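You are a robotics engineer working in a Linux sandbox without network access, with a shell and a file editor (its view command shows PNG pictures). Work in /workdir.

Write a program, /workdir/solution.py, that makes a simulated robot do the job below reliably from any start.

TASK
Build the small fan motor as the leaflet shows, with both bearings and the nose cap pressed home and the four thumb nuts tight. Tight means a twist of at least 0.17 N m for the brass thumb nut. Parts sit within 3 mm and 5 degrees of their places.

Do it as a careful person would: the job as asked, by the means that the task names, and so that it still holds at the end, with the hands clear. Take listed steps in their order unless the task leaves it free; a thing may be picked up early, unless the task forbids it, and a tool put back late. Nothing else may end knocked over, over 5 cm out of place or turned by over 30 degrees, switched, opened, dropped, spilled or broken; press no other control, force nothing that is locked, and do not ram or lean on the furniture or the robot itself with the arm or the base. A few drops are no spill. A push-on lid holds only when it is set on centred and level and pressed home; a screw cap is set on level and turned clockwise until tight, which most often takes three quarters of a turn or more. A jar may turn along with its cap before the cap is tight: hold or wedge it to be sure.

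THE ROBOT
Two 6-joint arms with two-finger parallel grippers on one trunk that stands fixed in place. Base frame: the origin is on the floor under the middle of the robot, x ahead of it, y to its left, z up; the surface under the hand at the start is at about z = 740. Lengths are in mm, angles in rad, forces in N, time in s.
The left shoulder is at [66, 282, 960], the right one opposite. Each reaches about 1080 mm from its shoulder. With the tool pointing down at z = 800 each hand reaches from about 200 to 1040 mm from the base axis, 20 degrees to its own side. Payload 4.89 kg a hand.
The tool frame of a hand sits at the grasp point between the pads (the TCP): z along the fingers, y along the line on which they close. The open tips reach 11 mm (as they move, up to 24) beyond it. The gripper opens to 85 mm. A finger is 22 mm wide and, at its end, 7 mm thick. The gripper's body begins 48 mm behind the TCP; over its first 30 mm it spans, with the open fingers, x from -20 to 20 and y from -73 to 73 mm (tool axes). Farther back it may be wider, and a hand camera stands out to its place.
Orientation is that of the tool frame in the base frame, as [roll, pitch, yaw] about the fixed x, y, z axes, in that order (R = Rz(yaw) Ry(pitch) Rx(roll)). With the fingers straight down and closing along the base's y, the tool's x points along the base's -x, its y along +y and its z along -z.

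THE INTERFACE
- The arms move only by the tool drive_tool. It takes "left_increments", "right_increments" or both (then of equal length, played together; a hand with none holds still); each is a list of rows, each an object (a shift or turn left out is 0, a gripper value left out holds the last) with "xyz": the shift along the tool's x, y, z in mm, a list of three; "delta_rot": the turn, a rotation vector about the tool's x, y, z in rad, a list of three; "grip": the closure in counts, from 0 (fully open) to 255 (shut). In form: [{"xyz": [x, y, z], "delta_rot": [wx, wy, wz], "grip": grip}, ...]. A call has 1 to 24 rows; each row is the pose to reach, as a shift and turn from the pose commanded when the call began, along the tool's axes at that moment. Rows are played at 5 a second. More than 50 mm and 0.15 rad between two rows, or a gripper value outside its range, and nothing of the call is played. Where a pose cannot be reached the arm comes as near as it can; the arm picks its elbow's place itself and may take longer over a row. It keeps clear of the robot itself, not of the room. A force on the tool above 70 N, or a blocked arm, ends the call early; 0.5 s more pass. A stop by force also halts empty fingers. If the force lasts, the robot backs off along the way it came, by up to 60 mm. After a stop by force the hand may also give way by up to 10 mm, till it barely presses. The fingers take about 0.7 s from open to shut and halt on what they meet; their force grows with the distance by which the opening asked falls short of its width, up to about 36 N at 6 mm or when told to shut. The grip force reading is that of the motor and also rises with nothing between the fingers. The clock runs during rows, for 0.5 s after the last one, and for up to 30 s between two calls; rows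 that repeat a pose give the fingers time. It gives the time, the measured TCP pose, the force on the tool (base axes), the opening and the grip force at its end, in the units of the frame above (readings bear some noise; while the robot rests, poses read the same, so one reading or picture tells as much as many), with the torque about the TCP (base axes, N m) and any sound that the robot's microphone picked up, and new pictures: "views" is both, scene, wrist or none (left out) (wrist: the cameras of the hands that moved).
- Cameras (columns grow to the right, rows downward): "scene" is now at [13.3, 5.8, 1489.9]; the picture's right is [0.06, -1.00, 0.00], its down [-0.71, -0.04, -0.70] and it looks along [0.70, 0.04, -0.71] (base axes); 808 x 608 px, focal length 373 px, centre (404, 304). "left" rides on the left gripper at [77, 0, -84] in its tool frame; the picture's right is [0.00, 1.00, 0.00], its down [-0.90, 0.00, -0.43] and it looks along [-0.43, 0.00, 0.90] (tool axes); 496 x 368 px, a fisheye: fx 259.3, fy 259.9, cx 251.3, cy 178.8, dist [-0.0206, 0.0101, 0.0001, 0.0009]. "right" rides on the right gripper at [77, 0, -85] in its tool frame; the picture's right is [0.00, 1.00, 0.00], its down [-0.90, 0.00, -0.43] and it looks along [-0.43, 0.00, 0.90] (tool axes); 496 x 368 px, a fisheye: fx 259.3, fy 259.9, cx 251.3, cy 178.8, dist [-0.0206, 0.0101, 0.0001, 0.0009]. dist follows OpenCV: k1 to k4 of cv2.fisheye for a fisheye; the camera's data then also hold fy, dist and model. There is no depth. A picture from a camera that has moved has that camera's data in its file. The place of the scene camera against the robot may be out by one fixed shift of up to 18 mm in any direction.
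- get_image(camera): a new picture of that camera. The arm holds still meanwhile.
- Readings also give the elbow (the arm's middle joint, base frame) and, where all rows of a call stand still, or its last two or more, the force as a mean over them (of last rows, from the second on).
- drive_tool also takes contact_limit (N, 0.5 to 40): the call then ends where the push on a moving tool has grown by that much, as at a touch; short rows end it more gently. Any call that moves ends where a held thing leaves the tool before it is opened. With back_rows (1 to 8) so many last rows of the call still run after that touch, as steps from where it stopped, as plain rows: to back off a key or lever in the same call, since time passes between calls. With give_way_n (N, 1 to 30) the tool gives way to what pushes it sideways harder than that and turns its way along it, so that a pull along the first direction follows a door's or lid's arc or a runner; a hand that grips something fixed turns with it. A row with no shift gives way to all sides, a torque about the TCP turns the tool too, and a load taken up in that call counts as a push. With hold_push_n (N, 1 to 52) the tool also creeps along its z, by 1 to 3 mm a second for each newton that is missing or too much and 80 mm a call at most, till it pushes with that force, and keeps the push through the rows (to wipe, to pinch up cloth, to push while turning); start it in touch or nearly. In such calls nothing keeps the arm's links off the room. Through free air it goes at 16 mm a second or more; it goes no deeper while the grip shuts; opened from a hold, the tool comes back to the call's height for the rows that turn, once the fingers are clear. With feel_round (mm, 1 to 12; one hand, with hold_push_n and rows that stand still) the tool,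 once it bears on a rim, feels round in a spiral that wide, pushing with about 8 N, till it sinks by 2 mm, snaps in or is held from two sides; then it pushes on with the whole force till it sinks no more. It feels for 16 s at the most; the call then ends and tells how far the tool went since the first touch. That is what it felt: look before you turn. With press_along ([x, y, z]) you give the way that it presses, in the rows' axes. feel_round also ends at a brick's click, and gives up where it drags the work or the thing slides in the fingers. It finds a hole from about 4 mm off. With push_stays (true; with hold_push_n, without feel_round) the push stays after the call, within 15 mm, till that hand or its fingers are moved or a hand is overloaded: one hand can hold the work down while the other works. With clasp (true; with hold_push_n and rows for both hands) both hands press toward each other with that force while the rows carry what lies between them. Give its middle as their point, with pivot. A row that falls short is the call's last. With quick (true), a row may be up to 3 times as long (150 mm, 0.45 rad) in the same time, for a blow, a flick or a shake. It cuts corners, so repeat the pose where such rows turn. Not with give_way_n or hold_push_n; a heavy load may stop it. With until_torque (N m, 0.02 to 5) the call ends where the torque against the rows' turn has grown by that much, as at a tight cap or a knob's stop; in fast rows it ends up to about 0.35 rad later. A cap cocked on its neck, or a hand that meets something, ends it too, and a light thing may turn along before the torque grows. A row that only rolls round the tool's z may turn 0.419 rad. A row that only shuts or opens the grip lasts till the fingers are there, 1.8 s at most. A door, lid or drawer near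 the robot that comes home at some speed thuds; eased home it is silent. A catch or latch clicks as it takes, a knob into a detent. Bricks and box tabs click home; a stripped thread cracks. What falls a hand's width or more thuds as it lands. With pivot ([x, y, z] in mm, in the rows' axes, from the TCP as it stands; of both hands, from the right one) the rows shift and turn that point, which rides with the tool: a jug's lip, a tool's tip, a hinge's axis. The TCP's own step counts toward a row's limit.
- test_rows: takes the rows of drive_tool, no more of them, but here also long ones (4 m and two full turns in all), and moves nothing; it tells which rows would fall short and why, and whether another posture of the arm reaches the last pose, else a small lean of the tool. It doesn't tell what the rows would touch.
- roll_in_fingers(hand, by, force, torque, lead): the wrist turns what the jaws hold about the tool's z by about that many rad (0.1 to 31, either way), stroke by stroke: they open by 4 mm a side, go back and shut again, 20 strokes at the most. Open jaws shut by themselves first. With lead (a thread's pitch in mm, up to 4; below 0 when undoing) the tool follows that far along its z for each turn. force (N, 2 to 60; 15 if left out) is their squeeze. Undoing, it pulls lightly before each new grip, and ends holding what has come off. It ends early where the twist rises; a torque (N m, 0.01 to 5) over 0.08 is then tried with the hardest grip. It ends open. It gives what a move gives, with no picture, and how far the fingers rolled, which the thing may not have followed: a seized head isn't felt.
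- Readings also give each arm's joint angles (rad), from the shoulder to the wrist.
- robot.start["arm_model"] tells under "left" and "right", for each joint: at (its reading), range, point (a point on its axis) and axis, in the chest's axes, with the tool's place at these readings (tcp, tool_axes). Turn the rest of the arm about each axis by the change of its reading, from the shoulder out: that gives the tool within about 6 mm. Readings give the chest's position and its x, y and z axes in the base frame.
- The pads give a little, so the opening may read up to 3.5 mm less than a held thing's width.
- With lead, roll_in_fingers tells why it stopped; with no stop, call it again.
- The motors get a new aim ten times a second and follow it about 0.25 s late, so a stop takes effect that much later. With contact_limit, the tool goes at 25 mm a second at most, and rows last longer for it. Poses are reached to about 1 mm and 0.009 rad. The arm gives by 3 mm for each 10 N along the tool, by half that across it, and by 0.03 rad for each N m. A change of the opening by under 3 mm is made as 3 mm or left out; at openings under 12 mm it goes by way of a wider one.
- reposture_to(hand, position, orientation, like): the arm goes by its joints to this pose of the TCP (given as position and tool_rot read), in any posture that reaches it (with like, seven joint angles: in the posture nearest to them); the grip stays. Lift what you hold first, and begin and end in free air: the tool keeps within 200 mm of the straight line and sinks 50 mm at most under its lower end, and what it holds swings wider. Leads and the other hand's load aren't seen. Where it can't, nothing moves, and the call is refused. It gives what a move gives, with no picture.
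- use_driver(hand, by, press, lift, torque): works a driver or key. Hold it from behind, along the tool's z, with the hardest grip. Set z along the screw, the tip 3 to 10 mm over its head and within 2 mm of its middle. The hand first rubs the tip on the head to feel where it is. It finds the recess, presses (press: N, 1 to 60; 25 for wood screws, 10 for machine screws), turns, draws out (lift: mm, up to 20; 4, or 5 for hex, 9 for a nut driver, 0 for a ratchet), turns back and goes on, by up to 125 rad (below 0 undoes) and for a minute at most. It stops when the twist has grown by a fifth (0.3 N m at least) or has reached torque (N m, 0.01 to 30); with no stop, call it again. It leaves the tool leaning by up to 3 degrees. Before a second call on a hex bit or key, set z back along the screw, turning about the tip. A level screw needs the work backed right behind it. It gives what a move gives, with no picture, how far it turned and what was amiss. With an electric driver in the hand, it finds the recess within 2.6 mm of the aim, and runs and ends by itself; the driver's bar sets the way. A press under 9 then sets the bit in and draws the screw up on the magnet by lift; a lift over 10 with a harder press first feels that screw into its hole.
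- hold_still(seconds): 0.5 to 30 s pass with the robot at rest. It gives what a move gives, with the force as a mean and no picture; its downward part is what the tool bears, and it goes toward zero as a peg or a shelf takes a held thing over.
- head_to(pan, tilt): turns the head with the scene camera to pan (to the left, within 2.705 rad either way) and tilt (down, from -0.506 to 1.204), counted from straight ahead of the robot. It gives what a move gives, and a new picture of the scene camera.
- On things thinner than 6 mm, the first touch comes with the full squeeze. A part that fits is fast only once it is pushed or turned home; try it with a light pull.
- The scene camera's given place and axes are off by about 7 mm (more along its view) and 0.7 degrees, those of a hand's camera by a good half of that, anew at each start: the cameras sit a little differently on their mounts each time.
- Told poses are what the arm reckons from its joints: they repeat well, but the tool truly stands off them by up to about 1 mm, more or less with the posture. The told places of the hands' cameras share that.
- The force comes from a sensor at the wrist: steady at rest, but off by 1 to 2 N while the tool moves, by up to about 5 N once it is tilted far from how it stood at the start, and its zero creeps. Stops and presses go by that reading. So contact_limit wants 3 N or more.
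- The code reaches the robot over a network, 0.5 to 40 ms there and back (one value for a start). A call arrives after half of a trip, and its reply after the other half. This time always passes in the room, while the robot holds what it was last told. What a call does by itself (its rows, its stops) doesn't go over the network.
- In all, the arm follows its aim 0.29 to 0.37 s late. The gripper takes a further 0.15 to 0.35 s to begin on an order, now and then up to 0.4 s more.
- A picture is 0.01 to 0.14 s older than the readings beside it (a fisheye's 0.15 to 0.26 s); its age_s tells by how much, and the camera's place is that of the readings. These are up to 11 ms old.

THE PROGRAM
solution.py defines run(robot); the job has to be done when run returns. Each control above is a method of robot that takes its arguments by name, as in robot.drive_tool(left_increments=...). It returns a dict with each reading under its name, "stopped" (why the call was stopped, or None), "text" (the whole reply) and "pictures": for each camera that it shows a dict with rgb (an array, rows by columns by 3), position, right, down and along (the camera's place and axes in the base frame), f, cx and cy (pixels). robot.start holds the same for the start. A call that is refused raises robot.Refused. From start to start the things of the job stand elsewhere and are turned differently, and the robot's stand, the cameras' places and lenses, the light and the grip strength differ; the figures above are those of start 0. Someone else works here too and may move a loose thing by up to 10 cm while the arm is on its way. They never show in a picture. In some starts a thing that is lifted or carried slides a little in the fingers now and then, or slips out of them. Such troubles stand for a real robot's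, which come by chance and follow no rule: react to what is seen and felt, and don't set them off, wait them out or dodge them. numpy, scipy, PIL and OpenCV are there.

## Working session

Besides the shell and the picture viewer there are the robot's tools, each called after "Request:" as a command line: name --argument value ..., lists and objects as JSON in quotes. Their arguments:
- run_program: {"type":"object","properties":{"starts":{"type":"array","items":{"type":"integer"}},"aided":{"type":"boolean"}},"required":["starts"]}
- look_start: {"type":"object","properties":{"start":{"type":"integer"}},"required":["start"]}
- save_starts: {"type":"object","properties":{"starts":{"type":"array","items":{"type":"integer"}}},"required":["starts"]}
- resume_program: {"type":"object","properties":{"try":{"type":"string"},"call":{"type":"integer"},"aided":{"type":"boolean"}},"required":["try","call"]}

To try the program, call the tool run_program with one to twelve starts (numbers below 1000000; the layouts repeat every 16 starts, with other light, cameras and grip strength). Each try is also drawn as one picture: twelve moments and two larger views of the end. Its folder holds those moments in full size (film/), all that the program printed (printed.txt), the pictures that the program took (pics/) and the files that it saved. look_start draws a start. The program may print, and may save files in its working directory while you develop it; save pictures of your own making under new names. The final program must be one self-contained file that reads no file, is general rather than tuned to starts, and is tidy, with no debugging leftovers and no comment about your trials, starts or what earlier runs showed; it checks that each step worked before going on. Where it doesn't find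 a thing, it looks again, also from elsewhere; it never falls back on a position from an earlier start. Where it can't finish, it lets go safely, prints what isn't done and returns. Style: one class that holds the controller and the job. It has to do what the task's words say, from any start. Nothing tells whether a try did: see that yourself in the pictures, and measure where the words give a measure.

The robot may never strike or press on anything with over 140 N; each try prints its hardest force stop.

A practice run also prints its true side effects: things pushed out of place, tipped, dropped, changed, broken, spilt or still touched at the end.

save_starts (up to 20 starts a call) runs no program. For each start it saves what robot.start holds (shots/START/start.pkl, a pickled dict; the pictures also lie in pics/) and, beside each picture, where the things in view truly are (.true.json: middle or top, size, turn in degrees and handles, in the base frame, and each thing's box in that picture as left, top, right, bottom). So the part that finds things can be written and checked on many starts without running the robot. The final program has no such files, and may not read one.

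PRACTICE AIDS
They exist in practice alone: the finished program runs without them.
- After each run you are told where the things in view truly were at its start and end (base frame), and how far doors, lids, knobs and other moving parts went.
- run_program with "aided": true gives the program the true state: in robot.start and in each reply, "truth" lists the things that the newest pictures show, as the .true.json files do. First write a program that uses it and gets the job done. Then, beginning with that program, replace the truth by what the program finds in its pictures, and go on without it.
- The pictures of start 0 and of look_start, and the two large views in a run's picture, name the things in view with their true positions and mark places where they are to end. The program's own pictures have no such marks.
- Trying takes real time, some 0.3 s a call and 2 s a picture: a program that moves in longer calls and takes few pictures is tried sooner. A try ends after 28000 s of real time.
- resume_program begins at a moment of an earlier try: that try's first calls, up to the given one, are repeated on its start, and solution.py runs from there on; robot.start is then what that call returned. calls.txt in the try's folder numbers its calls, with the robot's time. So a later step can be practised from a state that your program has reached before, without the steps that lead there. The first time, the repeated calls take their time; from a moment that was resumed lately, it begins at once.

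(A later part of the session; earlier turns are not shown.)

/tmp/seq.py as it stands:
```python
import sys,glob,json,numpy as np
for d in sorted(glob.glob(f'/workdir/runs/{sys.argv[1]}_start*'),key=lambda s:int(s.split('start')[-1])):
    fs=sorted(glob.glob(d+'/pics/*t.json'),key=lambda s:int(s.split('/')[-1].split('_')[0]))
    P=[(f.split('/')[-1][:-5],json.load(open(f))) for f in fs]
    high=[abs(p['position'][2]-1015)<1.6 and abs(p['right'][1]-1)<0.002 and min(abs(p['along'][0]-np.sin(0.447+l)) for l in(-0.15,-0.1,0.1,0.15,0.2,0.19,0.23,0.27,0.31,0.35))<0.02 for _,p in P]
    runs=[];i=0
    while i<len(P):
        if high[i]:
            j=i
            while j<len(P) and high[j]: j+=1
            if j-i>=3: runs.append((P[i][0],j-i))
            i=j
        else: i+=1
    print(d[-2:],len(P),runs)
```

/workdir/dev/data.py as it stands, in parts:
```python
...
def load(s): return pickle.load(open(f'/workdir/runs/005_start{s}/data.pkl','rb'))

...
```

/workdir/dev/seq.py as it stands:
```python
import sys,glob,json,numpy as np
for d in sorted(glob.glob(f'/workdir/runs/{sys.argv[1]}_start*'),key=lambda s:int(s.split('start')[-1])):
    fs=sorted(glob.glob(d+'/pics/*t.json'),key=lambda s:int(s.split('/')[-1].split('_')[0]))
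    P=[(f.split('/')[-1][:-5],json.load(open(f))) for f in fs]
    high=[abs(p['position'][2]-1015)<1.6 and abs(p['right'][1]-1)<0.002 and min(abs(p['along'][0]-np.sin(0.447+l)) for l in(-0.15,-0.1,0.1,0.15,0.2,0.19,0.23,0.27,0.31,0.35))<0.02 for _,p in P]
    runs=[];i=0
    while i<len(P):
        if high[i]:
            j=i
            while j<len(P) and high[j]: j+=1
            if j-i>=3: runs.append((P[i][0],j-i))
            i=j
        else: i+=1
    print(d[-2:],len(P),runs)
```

Request:
run_program --starts '[76,77,78,79,80,81,82,83,84,85,86,87]' --aided false

```text
start 76: the program ran to its end; ended at 1162 s after 355 calls; force stops 0; side effects: none; picture: runs/017_start76/film.png
truly, at the start (base frame, mm): short spacer middle [678.0, 398.0, 763.0], turned 109.0 degrees; long spacer middle [650.0, -275.0, 766.0], turned 167.0 degrees; short spacer middle [691.0, 450.0, 751.0], turned 123.0 degrees; long spacer middle [660.0, -202.0, 766.0], turned 71.0 degrees; short spacer middle [685.0, 365.0, 763.0], turned -90.0 degrees; long spacer middle [774.0, -380.0, 754.0], turned -102.0 degrees; short spacer middle [919.0, 360.0, 763.0], turned -21.0 degrees; long spacer middle [672.0, -378.0, 746.0], turned 0.0 degrees; wound stator middle [689.0, 201.0, 770.0], turned 65.0 degrees; cage rotor middle [847.0, 216.0, 815.0], turned -62.0 degrees; motor front plate middle [736.0, -156.0, 761.0], turned 82.0 degrees; shaft collar middle [711.0, 396.0, 759.0], turned -176.0 degrees; blue fan middle [870.0, -139.0, 763.0], turned -90.0 degrees; sealed bearing middle [921.0, 241.0, 756.0], turned -121.0 degrees; sealed bearing middle [867.0, 354.0, 756.0], turned 86.0 degrees; brass thumb nut middle [810.0, -240.0, 764.0], turned -90.0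 degrees
truly, at the end (base frame, mm): short spacer middle [841.0, 61.0, 775.0], turned -152.0 degrees; long spacer middle [779.0, 61.0, 816.0], turned 142.0 degrees; short spacer middle [841.0, -1.0, 775.0], turned 160.0 degrees; long spacer middle [841.0, 61.0, 816.0], turned 85.0 degrees; short spacer middle [779.0, 61.0, 775.0], turned -79.0 degrees; long spacer middle [779.0, -1.0, 816.0], turned -89.0 degrees; short spacer middle [779.0, -1.0, 775.0], turned 21.0 degrees; long spacer middle [841.0, -1.0, 816.0], turned -35.0 degrees; wound stator middle [810.0, 30.0, 794.0], turned 90.0 degrees; cage rotor middle [810.0, 30.0, 833.0], turned -59.0 degrees; motor front plate middle [811.0, 30.0, 839.0], turned 90.0 degrees; shaft collar middle [711.0, 396.0, 759.0], turned -176.0 degrees; blue fan middle [870.0, -139.0, 763.0], turned -90.0 degrees; sealed bearing middle [921.0, 241.0, 756.0], turned -121.0 degrees; brass thumb nut middle [810.0, -240.0, 764.0], turned -90.0 degrees; brass thumb nut middle [722.0, -319.0, 764.0], turned -44.0 degrees
Not done: no plate was found; still to be built in: plate, bearing, nut, nut, nut, nut, collar, fan, cap

start 77: the program ran to its end; ended at 2630 s after 704 calls; force stops 0; side effects: none; picture: runs/017_start77/film.png
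truly, at the start (base frame, mm): short spacer middle [535.0, 250.0, 763.0], turned -90.0 degrees; long spacer middle [593.0, -246.0, 766.0], turned -104.0 degrees; short spacer middle [761.0, 278.0, 763.0], turned -99.0 degrees; long spacer middle [528.0, -312.0, 766.0], turned -123.0 degrees; short spacer middle [516.0, 400.0, 751.0], turned 163.0 degrees; long spacer middle [694.0, -354.0, 766.0], turned 179.0 degrees; short spacer middle [771.0, 354.0, 763.0], turned 137.0 degrees; long spacer middle [698.0, -398.0, 766.0], turned 100.0 degrees; wound stator middle [506.0, 49.0, 770.0], turned 166.0 degrees; cage rotor middle [689.0, 103.0, 815.0], turned -123.0 degrees; motor front plate middle [819.0, -397.0, 758.0], turned -82.0 degrees; shaft collar middle [609.0, 383.0, 747.0], turned 149.0 degrees; blue fan middle [720.0, -189.0, 763.0], turned -90.0 degrees; sealed bearing middle [797.0, 131.0, 756.0], turned 103.0 degrees; sealed bearing middle [666.0, 254.0, 756.0], turned -97.0 degrees; brass thumb nut middle [790.0, -53.0, 764.0], turned 114.0 degrees
truly, at the end (base frame, mm): short spacer middle [630.0, 10.0, 775.0], turned -45.0 degrees; short spacer middle [630.0, -52.0, 775.0], turned -66.0 degrees; long spacer middle [630.0, 10.0, 816.0], turned 161.0 degrees; short spacer middle [692.0, -52.0, 775.0], turned -156.0 degrees; long spacer middle [692.0, -52.0, 816.0], turned 163.0 degrees; long spacer middle [630.0, -52.0, 816.0], turned 70.0 degrees; wound stator middle [660.0, -21.0, 794.0], turned 180.0 degrees; cage rotor middle [660.0, -21.0, 833.0], turned -123.0 degrees; motor front plate middle [661.0, -20.0, 839.0], turned -90.0 degrees; shaft collar middle [661.0, -20.0, 857.0], turned 118.0 degrees; blue fan middle [661.0, -24.0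, 875.0], turned -90.0 degrees; sealed bearing middle [661.0, -20.0, 845.0], turned 105.0 degrees; brass thumb nut middle [630.0, 11.0, 848.0], turned 69.0 degrees; brass thumb nut middle [691.0, -52.0, 848.0], turned -116.0 degrees; brass thumb nut middle [629.0, -51.0, 848.0], turned -69.0 degrees; brass thumb nut middle [692.0, 10.0, 848.0], turned 25.0 degrees
The motor is built.

start 78: the program ran to its end; ended at 2395 s after 615 calls; force stops 0; side effects: none; picture: runs/017_start78/film.png
truly, at the start (base frame, mm): short spacer middle [963.0, 384.0, 751.0], turned 62.0 degrees; long spacer middle [665.0, -270.0, 766.0], turned -36.0 degrees; short spacer middle [875.0, 440.0, 751.0], turned 53.0 degrees; long spacer middle [954.0, -244.0, 766.0], turned 128.0 degrees; short spacer middle [687.0, 455.0, 751.0], turned 7.0 degrees; long spacer middle [759.0, -308.0, 766.0], turned -65.0 degrees; short spacer middle [725.0, 342.0, 763.0], turned 1.0 degrees; long spacer middle [671.0, -394.0, 754.0], turned -178.0 degrees; wound stator middle [804.0, 211.0, 770.0], turned -98.0 degrees; cage rotor middle [700.0, -10.0, 815.0], turned -120.0 degrees; motor front plate middle [712.0, -149.0, 761.0], turned 43.0 degrees; shaft collar middle [762.0, 360.0, 759.0], turned -42.0 degrees; blue fan middle [889.0, -137.0, 763.0], turned 0.0 degrees; sealed bearing middle [646.0, 335.0, 756.0], turned -98.0 degrees; sealed bearing middle [822.0, 461.0, 744.0], turned 23.0 degrees; brass thumb nut middle [638.0, -48.0, 752.0], turned 82.0 degrees
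truly, at the end (base frame, mm): short spacer middle [841.0, -1.0, 775.0], turned 114.0 degrees; long spacer middle [779.0, -1.0, 816.0], turned -10.0 degrees; short spacer middle [779.0, 61.0, 775.0], turned -31.0 degrees; short spacer middle [779.0, -1.0, 775.0], turned 28.0 degrees; long spacer middle [780.0, 61.0, 816.0], turned 167.0 degrees; wound stator middle [810.0, 30.0, 794.0], turned -91.0 degrees; cage rotor middle [810.0, 30.0, 833.0], turned -121.0 degrees; motor front plate middle [810.0, 30.0, 839.0], turned 0.0 degrees; shaft collar middle [810.0, 30.0, 857.0], turned -42.0 degrees; blue fan middle [814.0, 29.0, 875.0], turned -18.0 degrees; sealed bearing middle [810.0, 30.0, 845.0], turned -101.0 degrees; brass thumb nut middle [841.0, -1.0, 848.0], turned 67.0 degrees; brass thumb nut middle [779.0, 61.0, 848.0], turned 3.0 degrees; brass thumb nut middle [841.0, 61.0, 848.0], turned -71.0 degrees; brass thumb nut middle [779.0, -1.0, 848.0], turned 27.0 degrees; nose cap middle [810.0, 30.0, 900.0], turned 168.0 degrees
The motor is built.

start 79: the program ran to its end; ended at 2374 s after 606 calls; force stops 0; side effects: none; picture: runs/017_start79/film.png
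truly, at the start (base frame, mm): short spacer middle [621.0, 306.0, 751.0], turned -115.0 degrees; long spacer middle [749.0, -376.0, 766.0], turned -139.0 degrees; short spacer middle [756.0, 266.0, 763.0], turned 139.0 degrees; long spacer middle [584.0, -383.0, 754.0], turned 46.0 degrees; short spacer middle [632.0, 247.0, 763.0], turned -4.0 degrees; long spacer middle [701.0, -528.0, 754.0], turned 96.0 degrees; short spacer middle [811.0, 187.0, 763.0], turned -44.0 degrees; long spacer middle [766.0, -527.0, 754.0], turned -115.0 degrees; wound stator middle [626.0, -171.0, 770.0], turned 125.0 degrees; cage rotor middle [717.0, 17.0, 815.0], turned -86.0 degrees; motor front plate middle [670.0, -280.0, 761.0], turned -90.0 degrees; shaft collar middle [878.0, 268.0, 759.0], turned 42.0 degrees; blue fan middle [820.0, -288.0, 763.0], turned -90.0 degrees; sealed bearing middle [899.0, 11.0, 756.0], turned -51.0 degrees; sealed bearing middle [799.0, 255.0, 756.0], turned 129.0 degrees; brass thumb nut middle [637.0, -426.0, 764.0], turned -60.0 degrees
truly, at the end (base frame, mm): short spacer middle [729.0, -90.0, 775.0], turned -67.0 degrees; long spacer middle [729.0, -152.0, 816.0], turned -124.0 degrees; short spacer middle [792.0, -152.0, 775.0], turned -107.0 degrees; short spacer middle [791.0, -90.0, 775.0], turned 12.0 degrees; long spacer middle [791.0, -90.0, 816.0], turned 111.0 degrees; short spacer middle [729.0, -152.0, 775.0], turned 2.0 degrees; long spacer middle [729.0, -90.0, 816.0], turned -128.0 degrees; wound stator middle [761.0, -121.0, 794.0], turned 90.0 degrees; cage rotor middle [760.0, -121.0, 833.0], turned -85.0 degrees; motor front plate middle [760.0, -121.0, 839.0], turned 0.0 degrees; shaft collar middle [760.0,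 -121.0, 857.0], turned 39.0 degrees; blue fan middle [760.0, -125.0, 875.0], turned -90.0 degrees; sealed bearing middle [760.0, -121.0, 845.0], turned -48.0 degrees; brass thumb nut middle [729.0, -152.0, 848.0], turned -87.0 degrees; brass thumb nut middle [729.0, -90.0, 848.0], turned 2.0 degrees; brass thumb nut middle [791.0, -152.0, 848.0], turned 90.0 degrees
The motor is built.

start 80: the program ran to its end; ended at 2662 s after 713 calls; force stops 0; side effects: none; picture: runs/017_start80/film.png
truly, at the start (base frame, mm): short spacer middle [685.0, 375.0, 763.0], turned 110.0 degrees; long spacer middle [770.0, -263.0, 766.0], turned -95.0 degrees; short spacer middle [775.0, 340.0, 763.0], turned -101.0 degrees; long spacer middle [636.0, -61.0, 754.0], turned -161.0 degrees; short spacer middle [722.0, 298.0, 763.0], turned 58.0 degrees; long spacer middle [863.0, -393.0, 754.0], turned -70.0 degrees; short spacer middle [882.0, 413.0, 763.0], turned -95.0 degrees; long spacer middle [765.0, -375.0, 754.0], turned -124.0 degrees; wound stator middle [646.0, 217.0, 770.0], turned 175.0 degrees; cage rotor middle [826.0, 155.0, 815.0], turned 89.0 degrees; motor front plate middle [731.0, -126.0, 761.0], turned -117.0 degrees; shaft collar middle [799.0, 405.0, 759.0], turned 139.0 degrees; blue fan middle [889.0, -166.0, 763.0], turned -170.0 degrees; sealed bearing middle [640.0, 337.0, 754.0], turned -144.0 degrees; sealed bearing middle [721.0, 417.0, 756.0], turned 45.0 degrees; brass thumb nut middle [934.0, -33.0, 764.0], turned 13.0 degrees
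truly, at the end (base frame, mm): long spacer middle [779.0, 61.0, 816.0], turned -139.0 degrees; short spacer middle [779.0, 61.0, 775.0], turned -68.0 degrees; short spacer middle [778.0, -1.0, 775.0], turned 105.0 degrees; short spacer middle [841.0, -1.0, 775.0], turned -55.0 degrees; long spacer middle [779.0, -1.0, 816.0], turned -109.0 degrees; wound stator middle [809.0, 29.0, 794.0], turned 180.0 degrees; cage rotor middle [809.0, 30.0, 833.0], turned 89.0 degrees; motor front plate middle [809.0, 30.0, 839.0], turned -90.0 degrees; shaft collar middle [809.0, 30.0, 857.0], turned 144.0 degrees; blue fan middle [806.0, 29.0, 875.0], turned -162.0 degrees; sealed bearing middle [809.0, 30.0, 845.0], turned -156.0 degrees; brass thumb nut middle [841.0, 61.0, 848.0], turned 16.0 degrees; brass thumb nut middle [779.0, 61.0, 848.0], turned -43.0 degrees; brass thumb nut middle [840.0, -1.0, 848.0], turned -115.0 degrees; brass thumb nut middle [778.0, -1.0, 848.0], turned -81.0 degrees; nose cap middle [809.0, 30.0, 899.0], turned 114.0 degrees
The motor is built.

start 81: the program ran to its end; ended at 4001 s after 992 calls; force stops 0; side effects: none; picture: runs/017_start81/film.png
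truly, at the start (base frame, mm): short spacer middle [556.0, 247.0, 763.0], turned -90.0 degrees; long spacer middle [625.0, -292.0, 766.0], turned 116.0 degrees; short spacer middle [732.0, 342.0, 763.0], turned 47.0 degrees; long spacer middle [766.0, -44.0, 766.0], turned 142.0 degrees; short spacer middle [535.0, 315.0, 763.0], turned -90.0 degrees; long spacer middle [590.0, -422.0, 754.0], turned 96.0 degrees; short spacer middle [755.0, 312.0, 763.0], turned 34.0 degrees; long spacer middle [646.0, -398.0, 766.0], turned 70.0 degrees; wound stator middle [540.0, 156.0, 770.0], turned -144.0 degrees; cage rotor middle [703.0, 145.0, 815.0], turned 149.0 degrees; motor front plate middle [522.0, -238.0, 761.0], turned 7.0 degrees; shaft collar middle [672.0, 306.0, 759.0], turned 57.0 degrees; blue fan middle [720.0, -189.0, 763.0], turned -90.0 degrees; sealed bearing middle [779.0, 217.0, 756.0], turned -106.0 degrees; sealed bearing middle [648.0, 438.0, 744.0], turned -58.0 degrees; brass thumb nut middle [721.0, -292.0, 764.0], turned -19.0 degrees
truly, at the end (base frame, mm): short spacer middle [691.0, -50.0, 775.0], turned -45.0 degrees; long spacer middle [629.0, 12.0, 816.0], turned 100.0 degrees; short spacer middle [691.0, 12.0, 775.0], turned 95.0 degrees; long spacer middle [691.0, -50.0, 816.0], turned -4.0 degrees; short spacer middle [629.0, 12.0, 775.0], turned -45.0 degrees; short spacer middle [629.0, -50.0, 775.0], turned 98.0 degrees; long spacer middle [629.0, -50.0, 816.0], turned 84.0 degrees; wound stator middle [660.0, -19.0, 794.0], turned 180.0 degrees; cage rotor middle [660.0, -19.0, 833.0], turned 159.0 degrees; motor front plate middle [660.0, -19.0, 839.0], turned 91.0 degrees; shaft collar middle [660.0, -19.0, 857.0],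 turned 59.0 degrees; blue fan middle [661.0, -22.0, 875.0], turned -84.0 degrees; sealed bearing middle [660.0, -19.0, 845.0], turned -105.0 degrees; brass thumb nut middle [629.0, 12.0, 848.0], turned 2.0 degrees; brass thumb nut middle [629.0, -50.0, 848.0], turned 70.0 degrees; brass thumb nut middle [691.0, -50.0, 848.0], turned -28.0 degrees
Not done: the fingers missed the cap; still to be built in: cap

start 82: the program ran to its end; ended at 2369 s after 623 calls; force stops 0; side effects: none; picture: runs/017_start82/film.png
truly, at the start (base frame, mm): short spacer middle [565.0, 248.0, 763.0], turned -124.0 degrees; long spacer middle [563.0, -312.0, 766.0], turned -81.0 degrees; short spacer middle [784.0, 281.0, 763.0], turned -102.0 degrees; long spacer middle [866.0, -221.0, 754.0], turned 130.0 degrees; short spacer middle [566.0, 330.0, 763.0], turned 2.0 degrees; long spacer middle [728.0, -390.0, 766.0], turned 140.0 degrees; short spacer middle [617.0, 361.0, 763.0], turned -114.0 degrees; long spacer middle [765.0, -436.0, 754.0], turned -63.0 degrees; wound stator middle [572.0, 4.0, 770.0], turned -166.0 degrees; cage rotor middle [773.0, 167.0, 815.0], turned -100.0 degrees; motor front plate middle [567.0, -241.0, 761.0], turned -14.0 degrees; shaft collar middle [849.0, 342.0, 759.0], turned 49.0 degrees; blue fan middle [770.0, -188.0, 763.0], turned -90.0 degrees; sealed bearing middle [639.0, 207.0, 756.0], turned 23.0 degrees; sealed bearing middle [692.0, 300.0, 756.0], turned -135.0 degrees; brass thumb nut middle [721.0, -344.0, 764.0], turned 39.0 degrees
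truly, at the end (base frame, mm): short spacer middle [679.0, 12.0, 775.0], turned -68.0 degrees; long spacer middle [679.0, -50.0, 816.0], turned -82.0 degrees; long spacer middle [742.0, -50.0, 816.0], turned 114.0 degrees; short spacer middle [680.0, -51.0, 775.0], turned 63.0 degrees; short spacer middle [741.0, -50.0, 775.0], turned -33.0 degrees; long spacer middle [680.0, 12.0, 816.0], turned -84.0 degrees; wound stator middle [710.0, -20.0, 794.0], turned 180.0 degrees; cage rotor middle [710.0, -20.0, 833.0], turned -101.0 degrees; motor front plate middle [711.0, -20.0, 839.0], turned 0.0 degrees; shaft collar middle [711.0, -19.0, 857.0], turned 49.0 degrees; blue fan middle [711.0, -23.0, 875.0], turned -90.0 degrees; sealed bearing middle [711.0, -20.0, 845.0], turned -135.0 degrees; brass thumb nut middle [679.0, -50.0, 848.0], turned 62.0 degrees; brass thumb nut middle [741.0, -50.0, 848.0], turned 121.0 degrees; brass thumb nut middle [741.0, 12.0, 848.0], turned 39.0 degrees; brass thumb nut middle [679.0, 12.0, 848.0], turned 29.0 degrees
The motor is built.

start 83: the program ran to its end; ended at 2435 s after 661 calls; force stops 0; side effects: none; picture: runs/017_start83/film.png
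truly, at the start (base frame, mm): short spacer middle [804.0, 356.0, 763.0], turned 166.0 degrees; long spacer middle [508.0, -247.0, 766.0], turned 167.0 degrees; short spacer middle [712.0, 401.0, 763.0], turned -118.0 degrees; long spacer middle [623.0, -231.0, 766.0], turned 29.0 degrees; short spacer middle [814.0, 408.0, 751.0], turned 162.0 degrees; long spacer middle [789.0, -356.0, 766.0], turned 35.0 degrees; short spacer middle [544.0, 431.0, 751.0], turned 140.0 degrees; long spacer middle [677.0, -388.0, 754.0], turned -164.0 degrees; wound stator middle [517.0, 2.0, 770.0], turned 38.0 degrees; cage rotor middle [763.0, 137.0, 815.0], turned -146.0 degrees; motor front plate middle [505.0, -122.0, 761.0], turned -2.0 degrees; shaft collar middle [780.0, 437.0, 749.0], turned 2.0 degrees; blue fan middle [720.0, -139.0, 763.0], turned -90.0 degrees; sealed bearing middle [484.0, 283.0, 751.0], turned 164.0 degrees; sealed bearing middle [711.0, 341.0, 756.0], turned 16.0 degrees; brass thumb nut middle [616.0, -187.0, 764.0], turned -107.0 degrees
truly, at the end (base frame, mm): long spacer middle [630.0, -1.0, 816.0], turned 180.0 degrees; short spacer middle [629.0, -1.0, 775.0], turned -70.0 degrees; short spacer middle [691.0, -1.0, 775.0], turned 128.0 degrees; long spacer middle [691.0, -1.0, 816.0], turned 19.0 degrees; short spacer middle [630.0, 61.0, 775.0], turned -171.0 degrees; long spacer middle [629.0, 61.0, 816.0], turned -174.0 degrees; wound stator middle [660.0, 30.0, 794.0], turned 0.0 degrees; cage rotor middle [660.0, 30.0, 833.0], turned -146.0 degrees; motor front plate middle [661.0, 30.0, 839.0], turned -90.0 degrees; shaft collar middle [661.0, 30.0, 857.0], turned -129.0 degrees; blue fan middle [661.0, 27.0, 875.0], turned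 -90.0 degrees; sealed bearing middle [661.0, 30.0, 845.0], turned 115.0 degrees; brass thumb nut middle [629.0, -1.0, 848.0], turned -84.0 degrees; brass thumb nut middle [691.0, -1.0, 848.0], turned -125.0 degrees; brass thumb nut middle [629.0, 61.0, 848.0], turned -118.0 degrees; brass thumb nut middle [691.0, 61.0, 848.0], turned 92.0 degrees
The motor is built.

start 84: the program ran to its end; ended at 3082 s after 818 calls; force stops 0; side effects: none; picture: runs/017_start84/film.png
truly, at the start (base frame, mm): short spacer middle [685.0, 187.0, 763.0], turned 170.0 degrees; long spacer middle [849.0, -416.0, 766.0], turned -150.0 degrees; short spacer middle [838.0, 261.0, 763.0], turned 87.0 degrees; long spacer middle [942.0, -149.0, 766.0], turned -161.0 degrees; short spacer middle [674.0, 291.0, 751.0], turned -65.0 degrees; long spacer middle [867.0, -506.0, 766.0], turned -104.0 degrees; short spacer middle [787.0, 179.0, 763.0], turned 65.0 degrees; long spacer middle [676.0, -450.0, 766.0], turned 99.0 degrees; wound stator middle [783.0, 56.0, 770.0], turned 30.0 degrees; cage rotor middle [663.0, 30.0, 815.0], turned -113.0 degrees; motor front plate middle [658.0, -333.0, 761.0], turned 84.0 degrees; shaft collar middle [836.0, 187.0, 759.0], turned 26.0 degrees; blue fan middle [870.0, -289.0, 763.0], turned -90.0 degrees; sealed bearing middle [953.0, 118.0, 756.0], turned 102.0 degrees; sealed bearing middle [756.0, 338.0, 744.0], turned -110.0 degrees; brass thumb nut middle [638.0, -207.0, 752.0], turned 91.0 degrees
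truly, at the end (base frame, mm): short spacer middle [778.0, -89.0, 775.0], turned -69.0 degrees; short spacer middle [840.0, -89.0, 775.0], turned 128.0 degrees; long spacer middle [779.0, -90.0, 816.0], turned 153.0 degrees; long spacer middle [840.0, -90.0, 816.0], turned -114.0 degrees; short spacer middle [778.0, -151.0, 775.0], turned 114.0 degrees; long spacer middle [779.0, -152.0, 816.0], turned 114.0 degrees; wound stator middle [810.0, -121.0, 794.0], turned 0.0 degrees; cage rotor middle [809.0, -121.0, 833.0], turned -114.0 degrees; motor front plate middle [809.0, -121.0, 839.0], turned 89.0 degrees; shaft collar middle [809.0, -121.0, 857.0], turned 27.0 degrees; blue fan middle [810.0, -124.0, 875.0], turned -89.0 degrees; sealed bearing middle [809.0, -121.0, 845.0], turned 18.0 degrees; brass thumb nut middle [779.0, -89.0, 848.0], turned 72.0 degrees; brass thumb nut middle [778.0, -151.0, 848.0], turned -51.0 degrees; brass thumb nut middle [841.0, -90.0, 848.0], turned 114.0 degrees; brass thumb nut middle [840.0, -152.0, 848.0], turned 95.0 degrees
The motor is built.

start 85: the program ran to its end; ended at 2353 s after 608 calls; force stops 0; side effects: none; picture: runs/017_start85/film.png
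truly, at the start (base frame, mm): short spacer middle [571.0, 256.0, 763.0], turned -120.0 degrees; long spacer middle [675.0, -383.0, 766.0], turned 110.0 degrees; short spacer middle [646.0, 285.0, 746.0], turned -8.0 degrees; long spacer middle [524.0, -295.0, 746.0], turned 90.0 degrees; short spacer middle [853.0, 218.0, 763.0], turned 149.0 degrees; long spacer middle [726.0, -508.0, 766.0], turned 4.0 degrees; short spacer middle [821.0, 194.0, 763.0], turned -107.0 degrees; long spacer middle [735.0, -454.0, 766.0], turned -142.0 degrees; wound stator middle [603.0, 36.0, 770.0], turned 93.0 degrees; cage rotor middle [813.0, -149.0, 815.0], turned 171.0 degrees; motor front plate middle [631.0, -308.0, 761.0], turned -79.0 degrees; shaft collar middle [710.0, 262.0, 759.0], turned -81.0 degrees; blue fan middle [770.0, -288.0, 763.0], turned -90.0 degrees; sealed bearing middle [842.0, 107.0, 756.0], turned 15.0 degrees; sealed bearing middle [705.0, 189.0, 756.0], turned -68.0 degrees; brass thumb nut middle [551.0, -415.0, 764.0], turned 154.0 degrees
truly, at the end (base frame, mm): short spacer middle [680.0, -90.0, 775.0], turned -61.0 degrees; short spacer middle [741.0, -153.0, 775.0], turned 22.0 degrees; long spacer middle [680.0, -90.0, 816.0], turned -11.0 degrees; short spacer middle [679.0, -152.0, 775.0], turned -68.0 degrees; long spacer middle [679.0, -153.0, 816.0], turned -128.0 degrees; wound stator middle [710.0, -122.0, 794.0], turned 89.0 degrees; cage rotor middle [710.0, -122.0, 833.0], turned 171.0 degrees; motor front plate middle [710.0, -122.0, 839.0], turned -91.0 degrees; shaft collar middle [710.0, -122.0, 857.0], turned -81.0 degrees; blue fan middle [710.0, -126.0, 875.0], turned -91.0 degrees; sealed bearing middle [710.0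, -122.0, 845.0], turned 14.0 degrees; brass thumb nut middle [741.0, -153.0, 848.0], turned 146.0 degrees; brass thumb nut middle [679.0, -152.0, 848.0], turned 2.0 degrees; brass thumb nut middle [680.0, -90.0, 848.0], turned -65.0 degrees; brass thumb nut middle [742.0, -91.0, 848.0], turned -154.0 degrees; nose cap middle [710.0, -122.0, 899.0], turned -75.0 degrees
The motor is built.

start 86: the program ran to its end; ended at 2227 s after 574 calls; force stops 0; side effects: none; picture: runs/017_start86/film.png
truly, at the start (base frame, mm): short spacer middle [766.0, 396.0, 751.0], turned 139.0 degrees; long spacer middle [560.0, -219.0, 766.0], turned -136.0 degrees; short spacer middle [690.0, 415.0, 763.0], turned 37.0 degrees; long spacer middle [741.0, -68.0, 766.0], turned -34.0 degrees; short spacer middle [471.0, 462.0, 763.0], turned -37.0 degrees; long spacer middle [616.0, -256.0, 766.0], turned 145.0 degrees; short spacer middle [618.0, 497.0, 751.0], turned -41.0 degrees; long spacer middle [580.0, -289.0, 766.0], turned 89.0 degrees; wound stator middle [468.0, 67.0, 770.0], turned -158.0 degrees; cage rotor middle [711.0, 208.0, 815.0], turned 155.0 degrees; motor front plate middle [501.0, -131.0, 761.0], turned -123.0 degrees; shaft collar middle [686.0, 456.0, 759.0], turned -162.0 degrees; blue fan middle [654.0, -103.0, 763.0], turned -2.0 degrees; sealed bearing middle [521.0, 293.0, 756.0], turned 102.0 degrees; sealed bearing middle [574.0, 413.0, 756.0], turned -35.0 degrees; brass thumb nut middle [770.0, -280.0, 752.0], turned 134.0 degrees
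truly, at the end (base frame, mm): short spacer middle [641.0, 48.0, 775.0], turned -170.0 degrees; long spacer middle [579.0, 48.0, 816.0], turned -121.0 degrees; short spacer middle [579.0, 48.0, 775.0], turned 72.0 degrees; long spacer middle [642.0, 48.0, 816.0], turned -47.0 degrees; long spacer middle [579.0, 110.0, 816.0], turned 131.0 degrees; short spacer middle [579.0, 110.0, 775.0], turned 10.0 degrees; wound stator middle [611.0, 79.0, 794.0], turned -180.0 degrees; cage rotor middle [610.0, 79.0, 833.0], turned 155.0 degrees; motor front plate middle [610.0, 78.0, 839.0], turned 180.0 degrees; shaft collar middle [610.0, 79.0, 857.0], turned -162.0 degrees; blue fan middle [614.0, 78.0, 875.0], turned -18.0 degrees; sealed bearing middle [610.0, 78.0, 845.0], turned -38.0 degrees; brass thumb nut middle [641.0, 48.0, 848.0], turned 123.0 degrees; brass thumb nut middle [579.0, 110.0, 848.0], turned -54.0 degrees; brass thumb nut middle [641.0, 110.0, 848.0], turned 45.0 degrees; brass thumb nut middle [579.0, 48.0, 848.0], turned 103.0 degrees
The motor is built.

start 87: the program ran to its end; ended at 2499 s after 639 calls; force stops 0; side effects: none; picture: runs/017_start87/film.png
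truly, at the start (base frame, mm): short spacer middle [569.0, 233.0, 763.0], turned 53.0 degrees; long spacer middle [530.0, -292.0, 746.0], turned 90.0 degrees; short spacer middle [624.0, 363.0, 751.0], turned 98.0 degrees; long spacer middle [630.0, -379.0, 766.0], turned 94.0 degrees; short spacer middle [588.0, 358.0, 751.0], turned -26.0 degrees; long spacer middle [813.0, -481.0, 754.0], turned -115.0 degrees; short spacer middle [715.0, 363.0, 751.0], turned -20.0 degrees; long spacer middle [747.0, -502.0, 754.0], turned 66.0 degrees; wound stator middle [564.0, 26.0, 770.0], turned 177.0 degrees; cage rotor middle [713.0, 111.0, 815.0], turned -27.0 degrees; motor front plate middle [620.0, -230.0, 761.0], turned -90.0 degrees; shaft collar middle [753.0, 208.0, 759.0], turned 17.0 degrees; blue fan middle [770.0, -238.0, 763.0], turned -90.0 degrees; sealed bearing middle [564.0, 146.0, 756.0], turned -69.0 degrees; sealed bearing middle [659.0, 326.0, 753.0], turned -176.0 degrees; brass thumb nut middle [888.0, -222.0, 755.0], turned -27.0 degrees
truly, at the end (base frame, mm): short spacer middle [679.0, -102.0, 775.0], turned 30.0 degrees; long spacer middle [741.0, -103.0, 816.0], turned -4.0 degrees; short spacer middle [741.0, -103.0, 775.0], turned 152.0 degrees; long spacer middle [679.0, -102.0, 816.0], turned 138.0 degrees; long spacer middle [679.0, -40.0, 816.0], turned -120.0 degrees; short spacer middle [679.0, -40.0, 775.0], turned 28.0 degrees; wound stator middle [710.0, -71.0, 794.0], turned 179.0 degrees; cage rotor middle [710.0, -71.0, 833.0], turned -28.0 degrees; motor front plate middle [710.0, -71.0, 839.0], turned -91.0 degrees; shaft collar middle [710.0, -71.0, 857.0], turned 17.0 degrees; blue fan middle [710.0, -75.0, 875.0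], turned -91.0 degrees; sealed bearing middle [710.0, -71.0, 845.0], turned 98.0 degrees; brass thumb nut middle [741.0, -102.0, 848.0], turned -56.0 degrees; brass thumb nut middle [741.0, -40.0, 848.0], turned 114.0 degrees; brass thumb nut middle [679.0, -40.0, 848.0], turned 96.0 degrees; brass thumb nut middle [679.0, -102.0, 848.0], turned 158.0 degrees
The motor is built.
```

```bash
cd /workdir; python3 dev/seq.py 017; cat > dev/pics.py <<'EOF'
import sys,glob,cv2,numpy as np,json
# pics.py RUN FROM TO [cols] [width] -> /tmp/p.png
run,a,b=sys.argv[1],int(sys.argv[2]),int(sys.argv[3]); cols=int(sys.argv[4]) if len(sys.argv)>4 else 4; w=int(sys.argv[5]) if len(sys.argv)>5 else 380
fs=sorted(glob.glob(f'/workdir/runs/{run}/pics/*.png'),key=lambda s:int(s.split('/')[-1].split('_')[0]))
ims=[]
for f in fs:
    n=int(f.split('/')[-1].split('_')[0])
    if a<=n<=b:
        im=cv2.resize(cv2.imread(f),(w,int(w*368/496)),interpolation=cv2.INTER_AREA); cv2.putText(im,f.split('/')[-1][:-4],(5,18),0,0.6,(0,255,255),2); ims.append(im)
while len(ims)%cols: ims.append(0*ims[0])
cv2.imwrite(sys.argv[6] if len(sys.argv)>6 else '/tmp/p.png',np.vstack([np.hstack(ims[i:i+cols]) for i in range(0,len(ims),cols)]))
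EOF
ls runs/017_start76/pics/*.png | sed 's/.*\///; s/.png//' | tail -66 | tr '\n' ' '; echo; ls runs/017_start81/pics/*.png | sed 's/.*\///; s/.png//' | sort -n | tail -190 | head -60| tr '\n' ' '; sed -n 305,325p runs/017_start76/calls.txt; tail -14 runs/017_start78/calls.txt;  tail -14 runs/017_start80/calls.txt
```

```text
76 172 [('029_right', 23), ('062_left', 4), ('374_right', 3), ('381_left', 15), ('389_left', 7), ('394_right', 10), ('400_right', 12)]
77 189 [('028_right', 24), ('186_left', 4), ('342_left', 4), ('524_right', 4), ('539_right', 4)]
78 152 [('029_right', 23)]
79 156 [('029_right', 19), ('042_right', 4), ('153_left', 4)]
80 190 [('029_right', 23)]
81 516 [('028_right', 24), ('219_right', 4), ('535_right', 4), ('623_right', 4), ('736_right', 4), ('749_right', 4), ('763_right', 4), ('776_right', 28), ('805_right', 8), ('813_right', 7), ('817_right', 11), ('834_right', 28), ('863_right', 28), ('892_right', 8), ('900_right', 19), ('920_right', 28), ('949_right', 28), ('978_right', 28), ('1006_right', 28), ('1035_right', 22), ('1050_right', 4), ('1063_right', 4)]
82 161 [('029_right', 24), ('129_left', 3)]
83 176 [('028_right', 24), ('423_right', 4)]
84 241 [('028_right', 3), ('032_right', 9), ('041_right', 4), ('076_right', 4), ('111_right', 4), ('332_right', 4), ('365_right', 4), ('471_right', 4), ('486_right', 4), ('700_right', 4), ('735_right', 4)]
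85 155 [('029_right', 24)]
86 147 [('028_right', 24), ('153_left', 3)]
87 166 [('029_right', 24)]
319_right 322_right 323_right 326_right 335_right 341_right 343_right 344_right 350_right 357_right 358_right 360_right 361_right 367_right 374_right 375_right 377_right 378_right 381_left 381_right 382_left 382_right 383_left 383_right 384_left 384_right 385_left 385_right 386_left 386_right 387_left 387_right 388_left 388_right 389_left 389_right 390_left 390_right 391_left 391_right 392_left 392_right 394_left 394_right 395_left 395_right 396_left 396_right 397_left 397_right 398_left 398_right 400_left 400_right 401_left 401_right 402_left 402_right 403_left 403_right 404_left 404_right 405_left 405_right 406_left 406_right 
892_right 893_right 894_right 895_right 898_left 898_right 899_left 899_right 900_left 900_right 901_left 901_right 902_left 902_right 903_left 903_right 904_left 904_right 905_left 905_right 906_left 906_right 907_left 907_right 908_left 908_right 909_left 909_right 911_right 913_right 914_right 920_right 921_right 922_right 923_right 926_left 926_right 927_left 927_right 928_left 928_right 929_left 929_right 930_left 930_right 931_left 931_right 932_left 932_right 933_left 933_right 934_left 934_right 935_left 935_right 936_left 936_right 937_left 937_right 940_right 305 1032.6 s drive_tool
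306 1034.3 s drive_tool
307 1036.9 s drive_tool
308 1041.0 s drive_tool
309 1045.0 s drive_tool
310 1048.8 s drive_tool
311 1053.8 s drive_tool
312 1055.6 s drive_tool
313 1058.7 s drive_tool
314 1060.8 s drive_tool
315 1062.7 s drive_tool
316 1066.8 s drive_tool
317 1070.5 s drive_tool
318 1071.8 s drive_tool
319 1074.9 s drive_tool
320 1076.0 s drive_tool
321 1077.7 s drive_tool
322 1080.5 s drive_tool
323 1082.0 s drive_tool
324 1084.5 s drive_tool
325 1087.1 s drive_tool
602 2367.2 s drive_tool
603 2368.3 s drive_tool
604 2370.4 s drive_tool
605 2372.1 s drive_tool
606 2373.8 s drive_tool
607 2375.2 s drive_tool
608 2377.1 s drive_tool
609 2379.1 s drive_tool
610 2381.4 s drive_tool
611 2383.7 s drive_tool
612 2385.6 s drive_tool
613 2386.9 s drive_tool
614 2390.9 s drive_tool
615 2394.9 s drive_tool
700 2634.8 s drive_tool
701 2635.9 s drive_tool
702 2638.0 s drive_tool
703 2639.6 s drive_tool
704 2641.2 s drive_tool
705 2642.4 s drive_tool
706 2644.4 s drive_tool
707 2646.4 s drive_tool
708 2648.6 s drive_tool
709 2650.8 s drive_tool
710 2652.6 s drive_tool
711 2653.8 s drive_tool
712 2657.7 s drive_tool
713 2661.5 s drive_tool
```

```bash
cd /workdir; python3 dev/pics.py 017_start76 343 378 4 380 /tmp/p1.png; python3 dev/pics.py 017_start81 712 779 6 256 /tmp/p2.png;  for n in 357 358 360 361 367 374; do python3 -c "
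import json; p=json.load(open('runs/017_start76/pics/${n}_right.json')); print($n,p['position'],p['right'])"; done
```

```text
357 [766.7, 20.3, 1020.4] [0.253, 0.9674, -0.0038]
358 [703.1, -84.9, 920.3] [0.9046, 0.4262, 0.0021]
360 [686.2, -213.6, 920.1] [-0.7619, 0.6476, 0.0016]
361 [659.7, -145.1, 896.1] [0.1305, 0.9914, 0.0027]
367 [731.2, 30.4, 1006.6] [-0.0049, 1.0, 0.0011]
374 [688.9, 94.1, 1014.8] [-0.0015, 1.0, 0.0023]
```

View /tmp/p1.png

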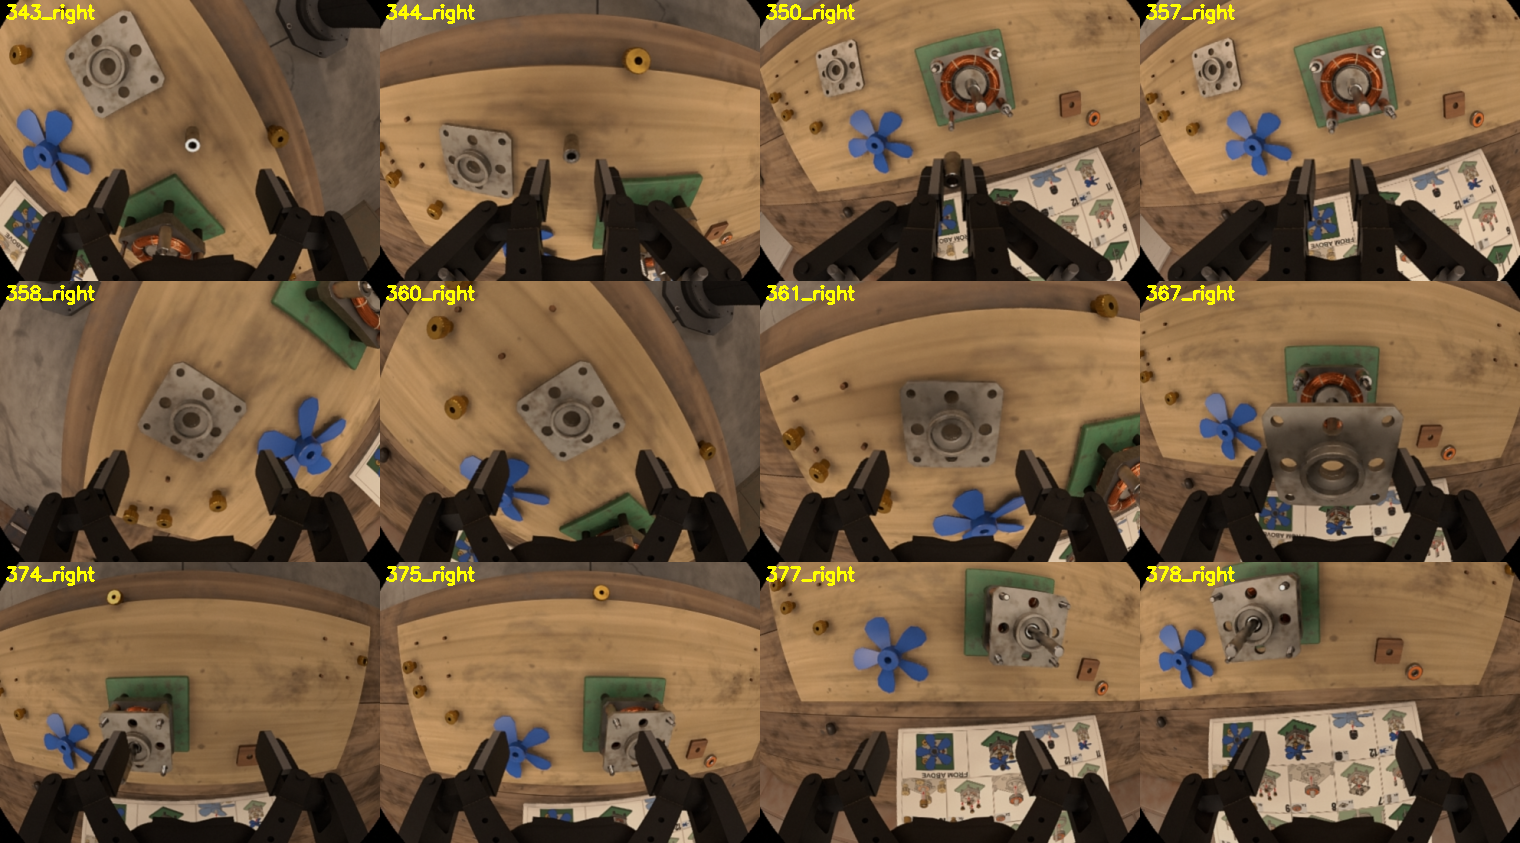

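View /tmp/p2.png

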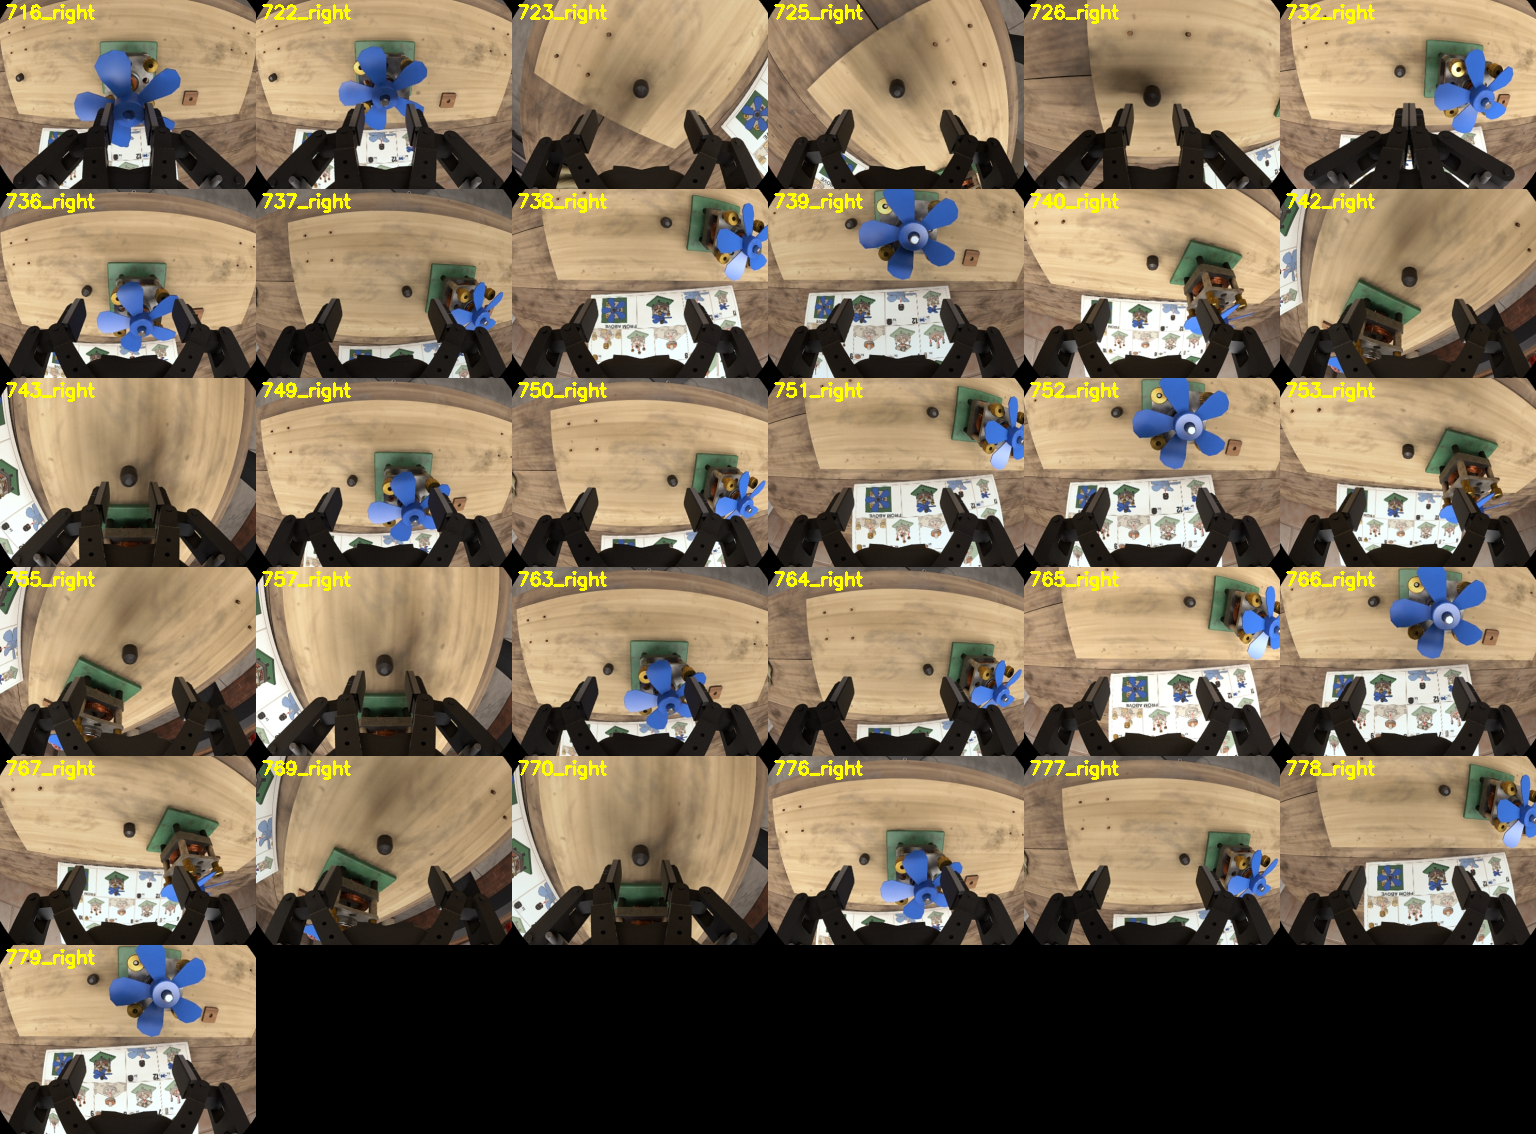

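```bash
cd /workdir; cat dev/data.py | head -40; python3 - <<'EOF'
import json,numpy as np
for n in (716,722,732,740,742,743,757,770):
    p=json.load(open(f'/workdir/runs/017_start81/pics/{n}_right.json')); print(n,p['position'],p['right'],p['along'])
EOF
sed -n 665,720p runs/017_start81/calls.txt | tr '\n' ';'
```

```text
import pickle,glob,time,json,sys
for _f in sorted(glob.glob('/workdir/src/[a-g]_*.py')): exec(compile(open(_f).read(),_f,'exec'))
np.set_printoptions(suppress=True,linewidth=200,precision=2)
STARTS=[16,19,21,23,24,25,26,27,28,29,30,31]
M=pickle.load(open('/workdir/dev/mounts.pkl','rb'))
def load(s): return pickle.load(open(f'/workdir/runs/005_start{s}/data.pkl','rb'))

def views_of(s,d,tag,hands=HANDS):
    out=[]
    for l in d['log']:
        if l['tag']==tag:
            for h,p in l['pics'].items():
                if h in hands:
                    v=make_view(p,M[str(s),h][3:]); r=l['r']; v.thing=l.get('thing')
                    mask_hand(v,np.array(r[h+'_position']),Rotation.from_euler('xyz',r[h+'_tool_rot']).as_matrix(),r[h+'_opening']); out.append(v)
    return out
def png(view,scale=1):
    return cv2.resize(view.rgb[...,::-1].clip(0,255).astype(np.uint8),None,fx=scale,fy=scale,interpolation=cv2.INTER_CUBIC)
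716 [582.7, -18.2, 1033.3] [0.0019, 1.0, 0.0055] [0.4246, 0.0041, -0.9054]
722 [582.1, -19.2, 1020.1] [-0.0067, 1.0, 0.0055] [0.4327, 0.0078, -0.9015]
732 [586.3, -105.6, 1005.1] [-0.0033, 1.0, 0.0014] [0.4311, 0.0027, -0.9024]
740 [491.0, -161.1, 923.5] [-0.195, 0.9808, 0.004] [0.7947, 0.1604, -0.5853]
742 [729.7, -218.5, 898.9] [-0.8096, -0.587, -0.0003] [-0.3758, 0.5189, -0.7678]
743 [662.6, -207.6, 900.8] [-1.0, -0.0001, 0.0002] [-0.0003, 0.4346, -0.9007]
757 [662.6, -207.5, 902.0] [-1.0, 0.0021, 0.004] [-0.0027, 0.43, -0.9028]
770 [662.0, -208.9, 900.7] [-1.0, 0.002, -0.0] [0.0009, 0.4325, -0.9017]
665 2507.1 s drive_tool;666 2509.0 s drive_tool;667 2510.4 s drive_tool;668 2512.5 s drive_tool;669 2515.0 s drive_tool;670 2517.1 s drive_tool;671 2519.6 s drive_tool;672 2546.0 s drive_tool;673 2550.8 s drive_tool;674 2555.4 s drive_tool;675 2578.9 s drive_tool;676 2589.9 s drive_tool;677 2592.2 s drive_tool;678 2593.5 s drive_tool;679 2594.9 s drive_tool;680 2598.6 s drive_tool;681 2602.3 s drive_tool;682 2604.8 s drive_tool;683 2606.9 s drive_tool;684 2609.4 s drive_tool;685 2634.2 s drive_tool;686 2638.9 s drive_tool;687 2643.6 s drive_tool;688 2665.5 s drive_tool;689 2675.9 s drive_tool;690 2678.3 s drive_tool;691 2679.5 s drive_tool;692 2681.0 s drive_tool;693 2684.5 s drive_tool;694 2687.9 s drive_tool;695 2690.4 s drive_tool;696 2692.5 s drive_tool;697 2695.0 s drive_tool;698 2718.6 s drive_tool;699 2723.3 s drive_tool;700 2727.9 s drive_tool;701 2750.2 s drive_tool;702 2760.9 s drive_tool;703 2763.2 s drive_tool;704 2764.5 s drive_tool;705 2765.9 s drive_tool;706 2769.4 s drive_tool;707 2772.9 s drive_tool;708 2775.4 s drive_tool;709 2777.5 s drive_tool;710 2780.0 s drive_tool;711 2786.1 s drive_tool;712 2789.3 s drive_tool;713 2792.2 s drive_tool;714 2794.1 s drive_tool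;715 2796.0 s drive_tool;716 2797.7 s drive_tool;717 2799.6 s drive_tool;718 2801.5 s drive_tool;719 2803.0 s drive_tool;720 2804.9 s drive_tool;
```

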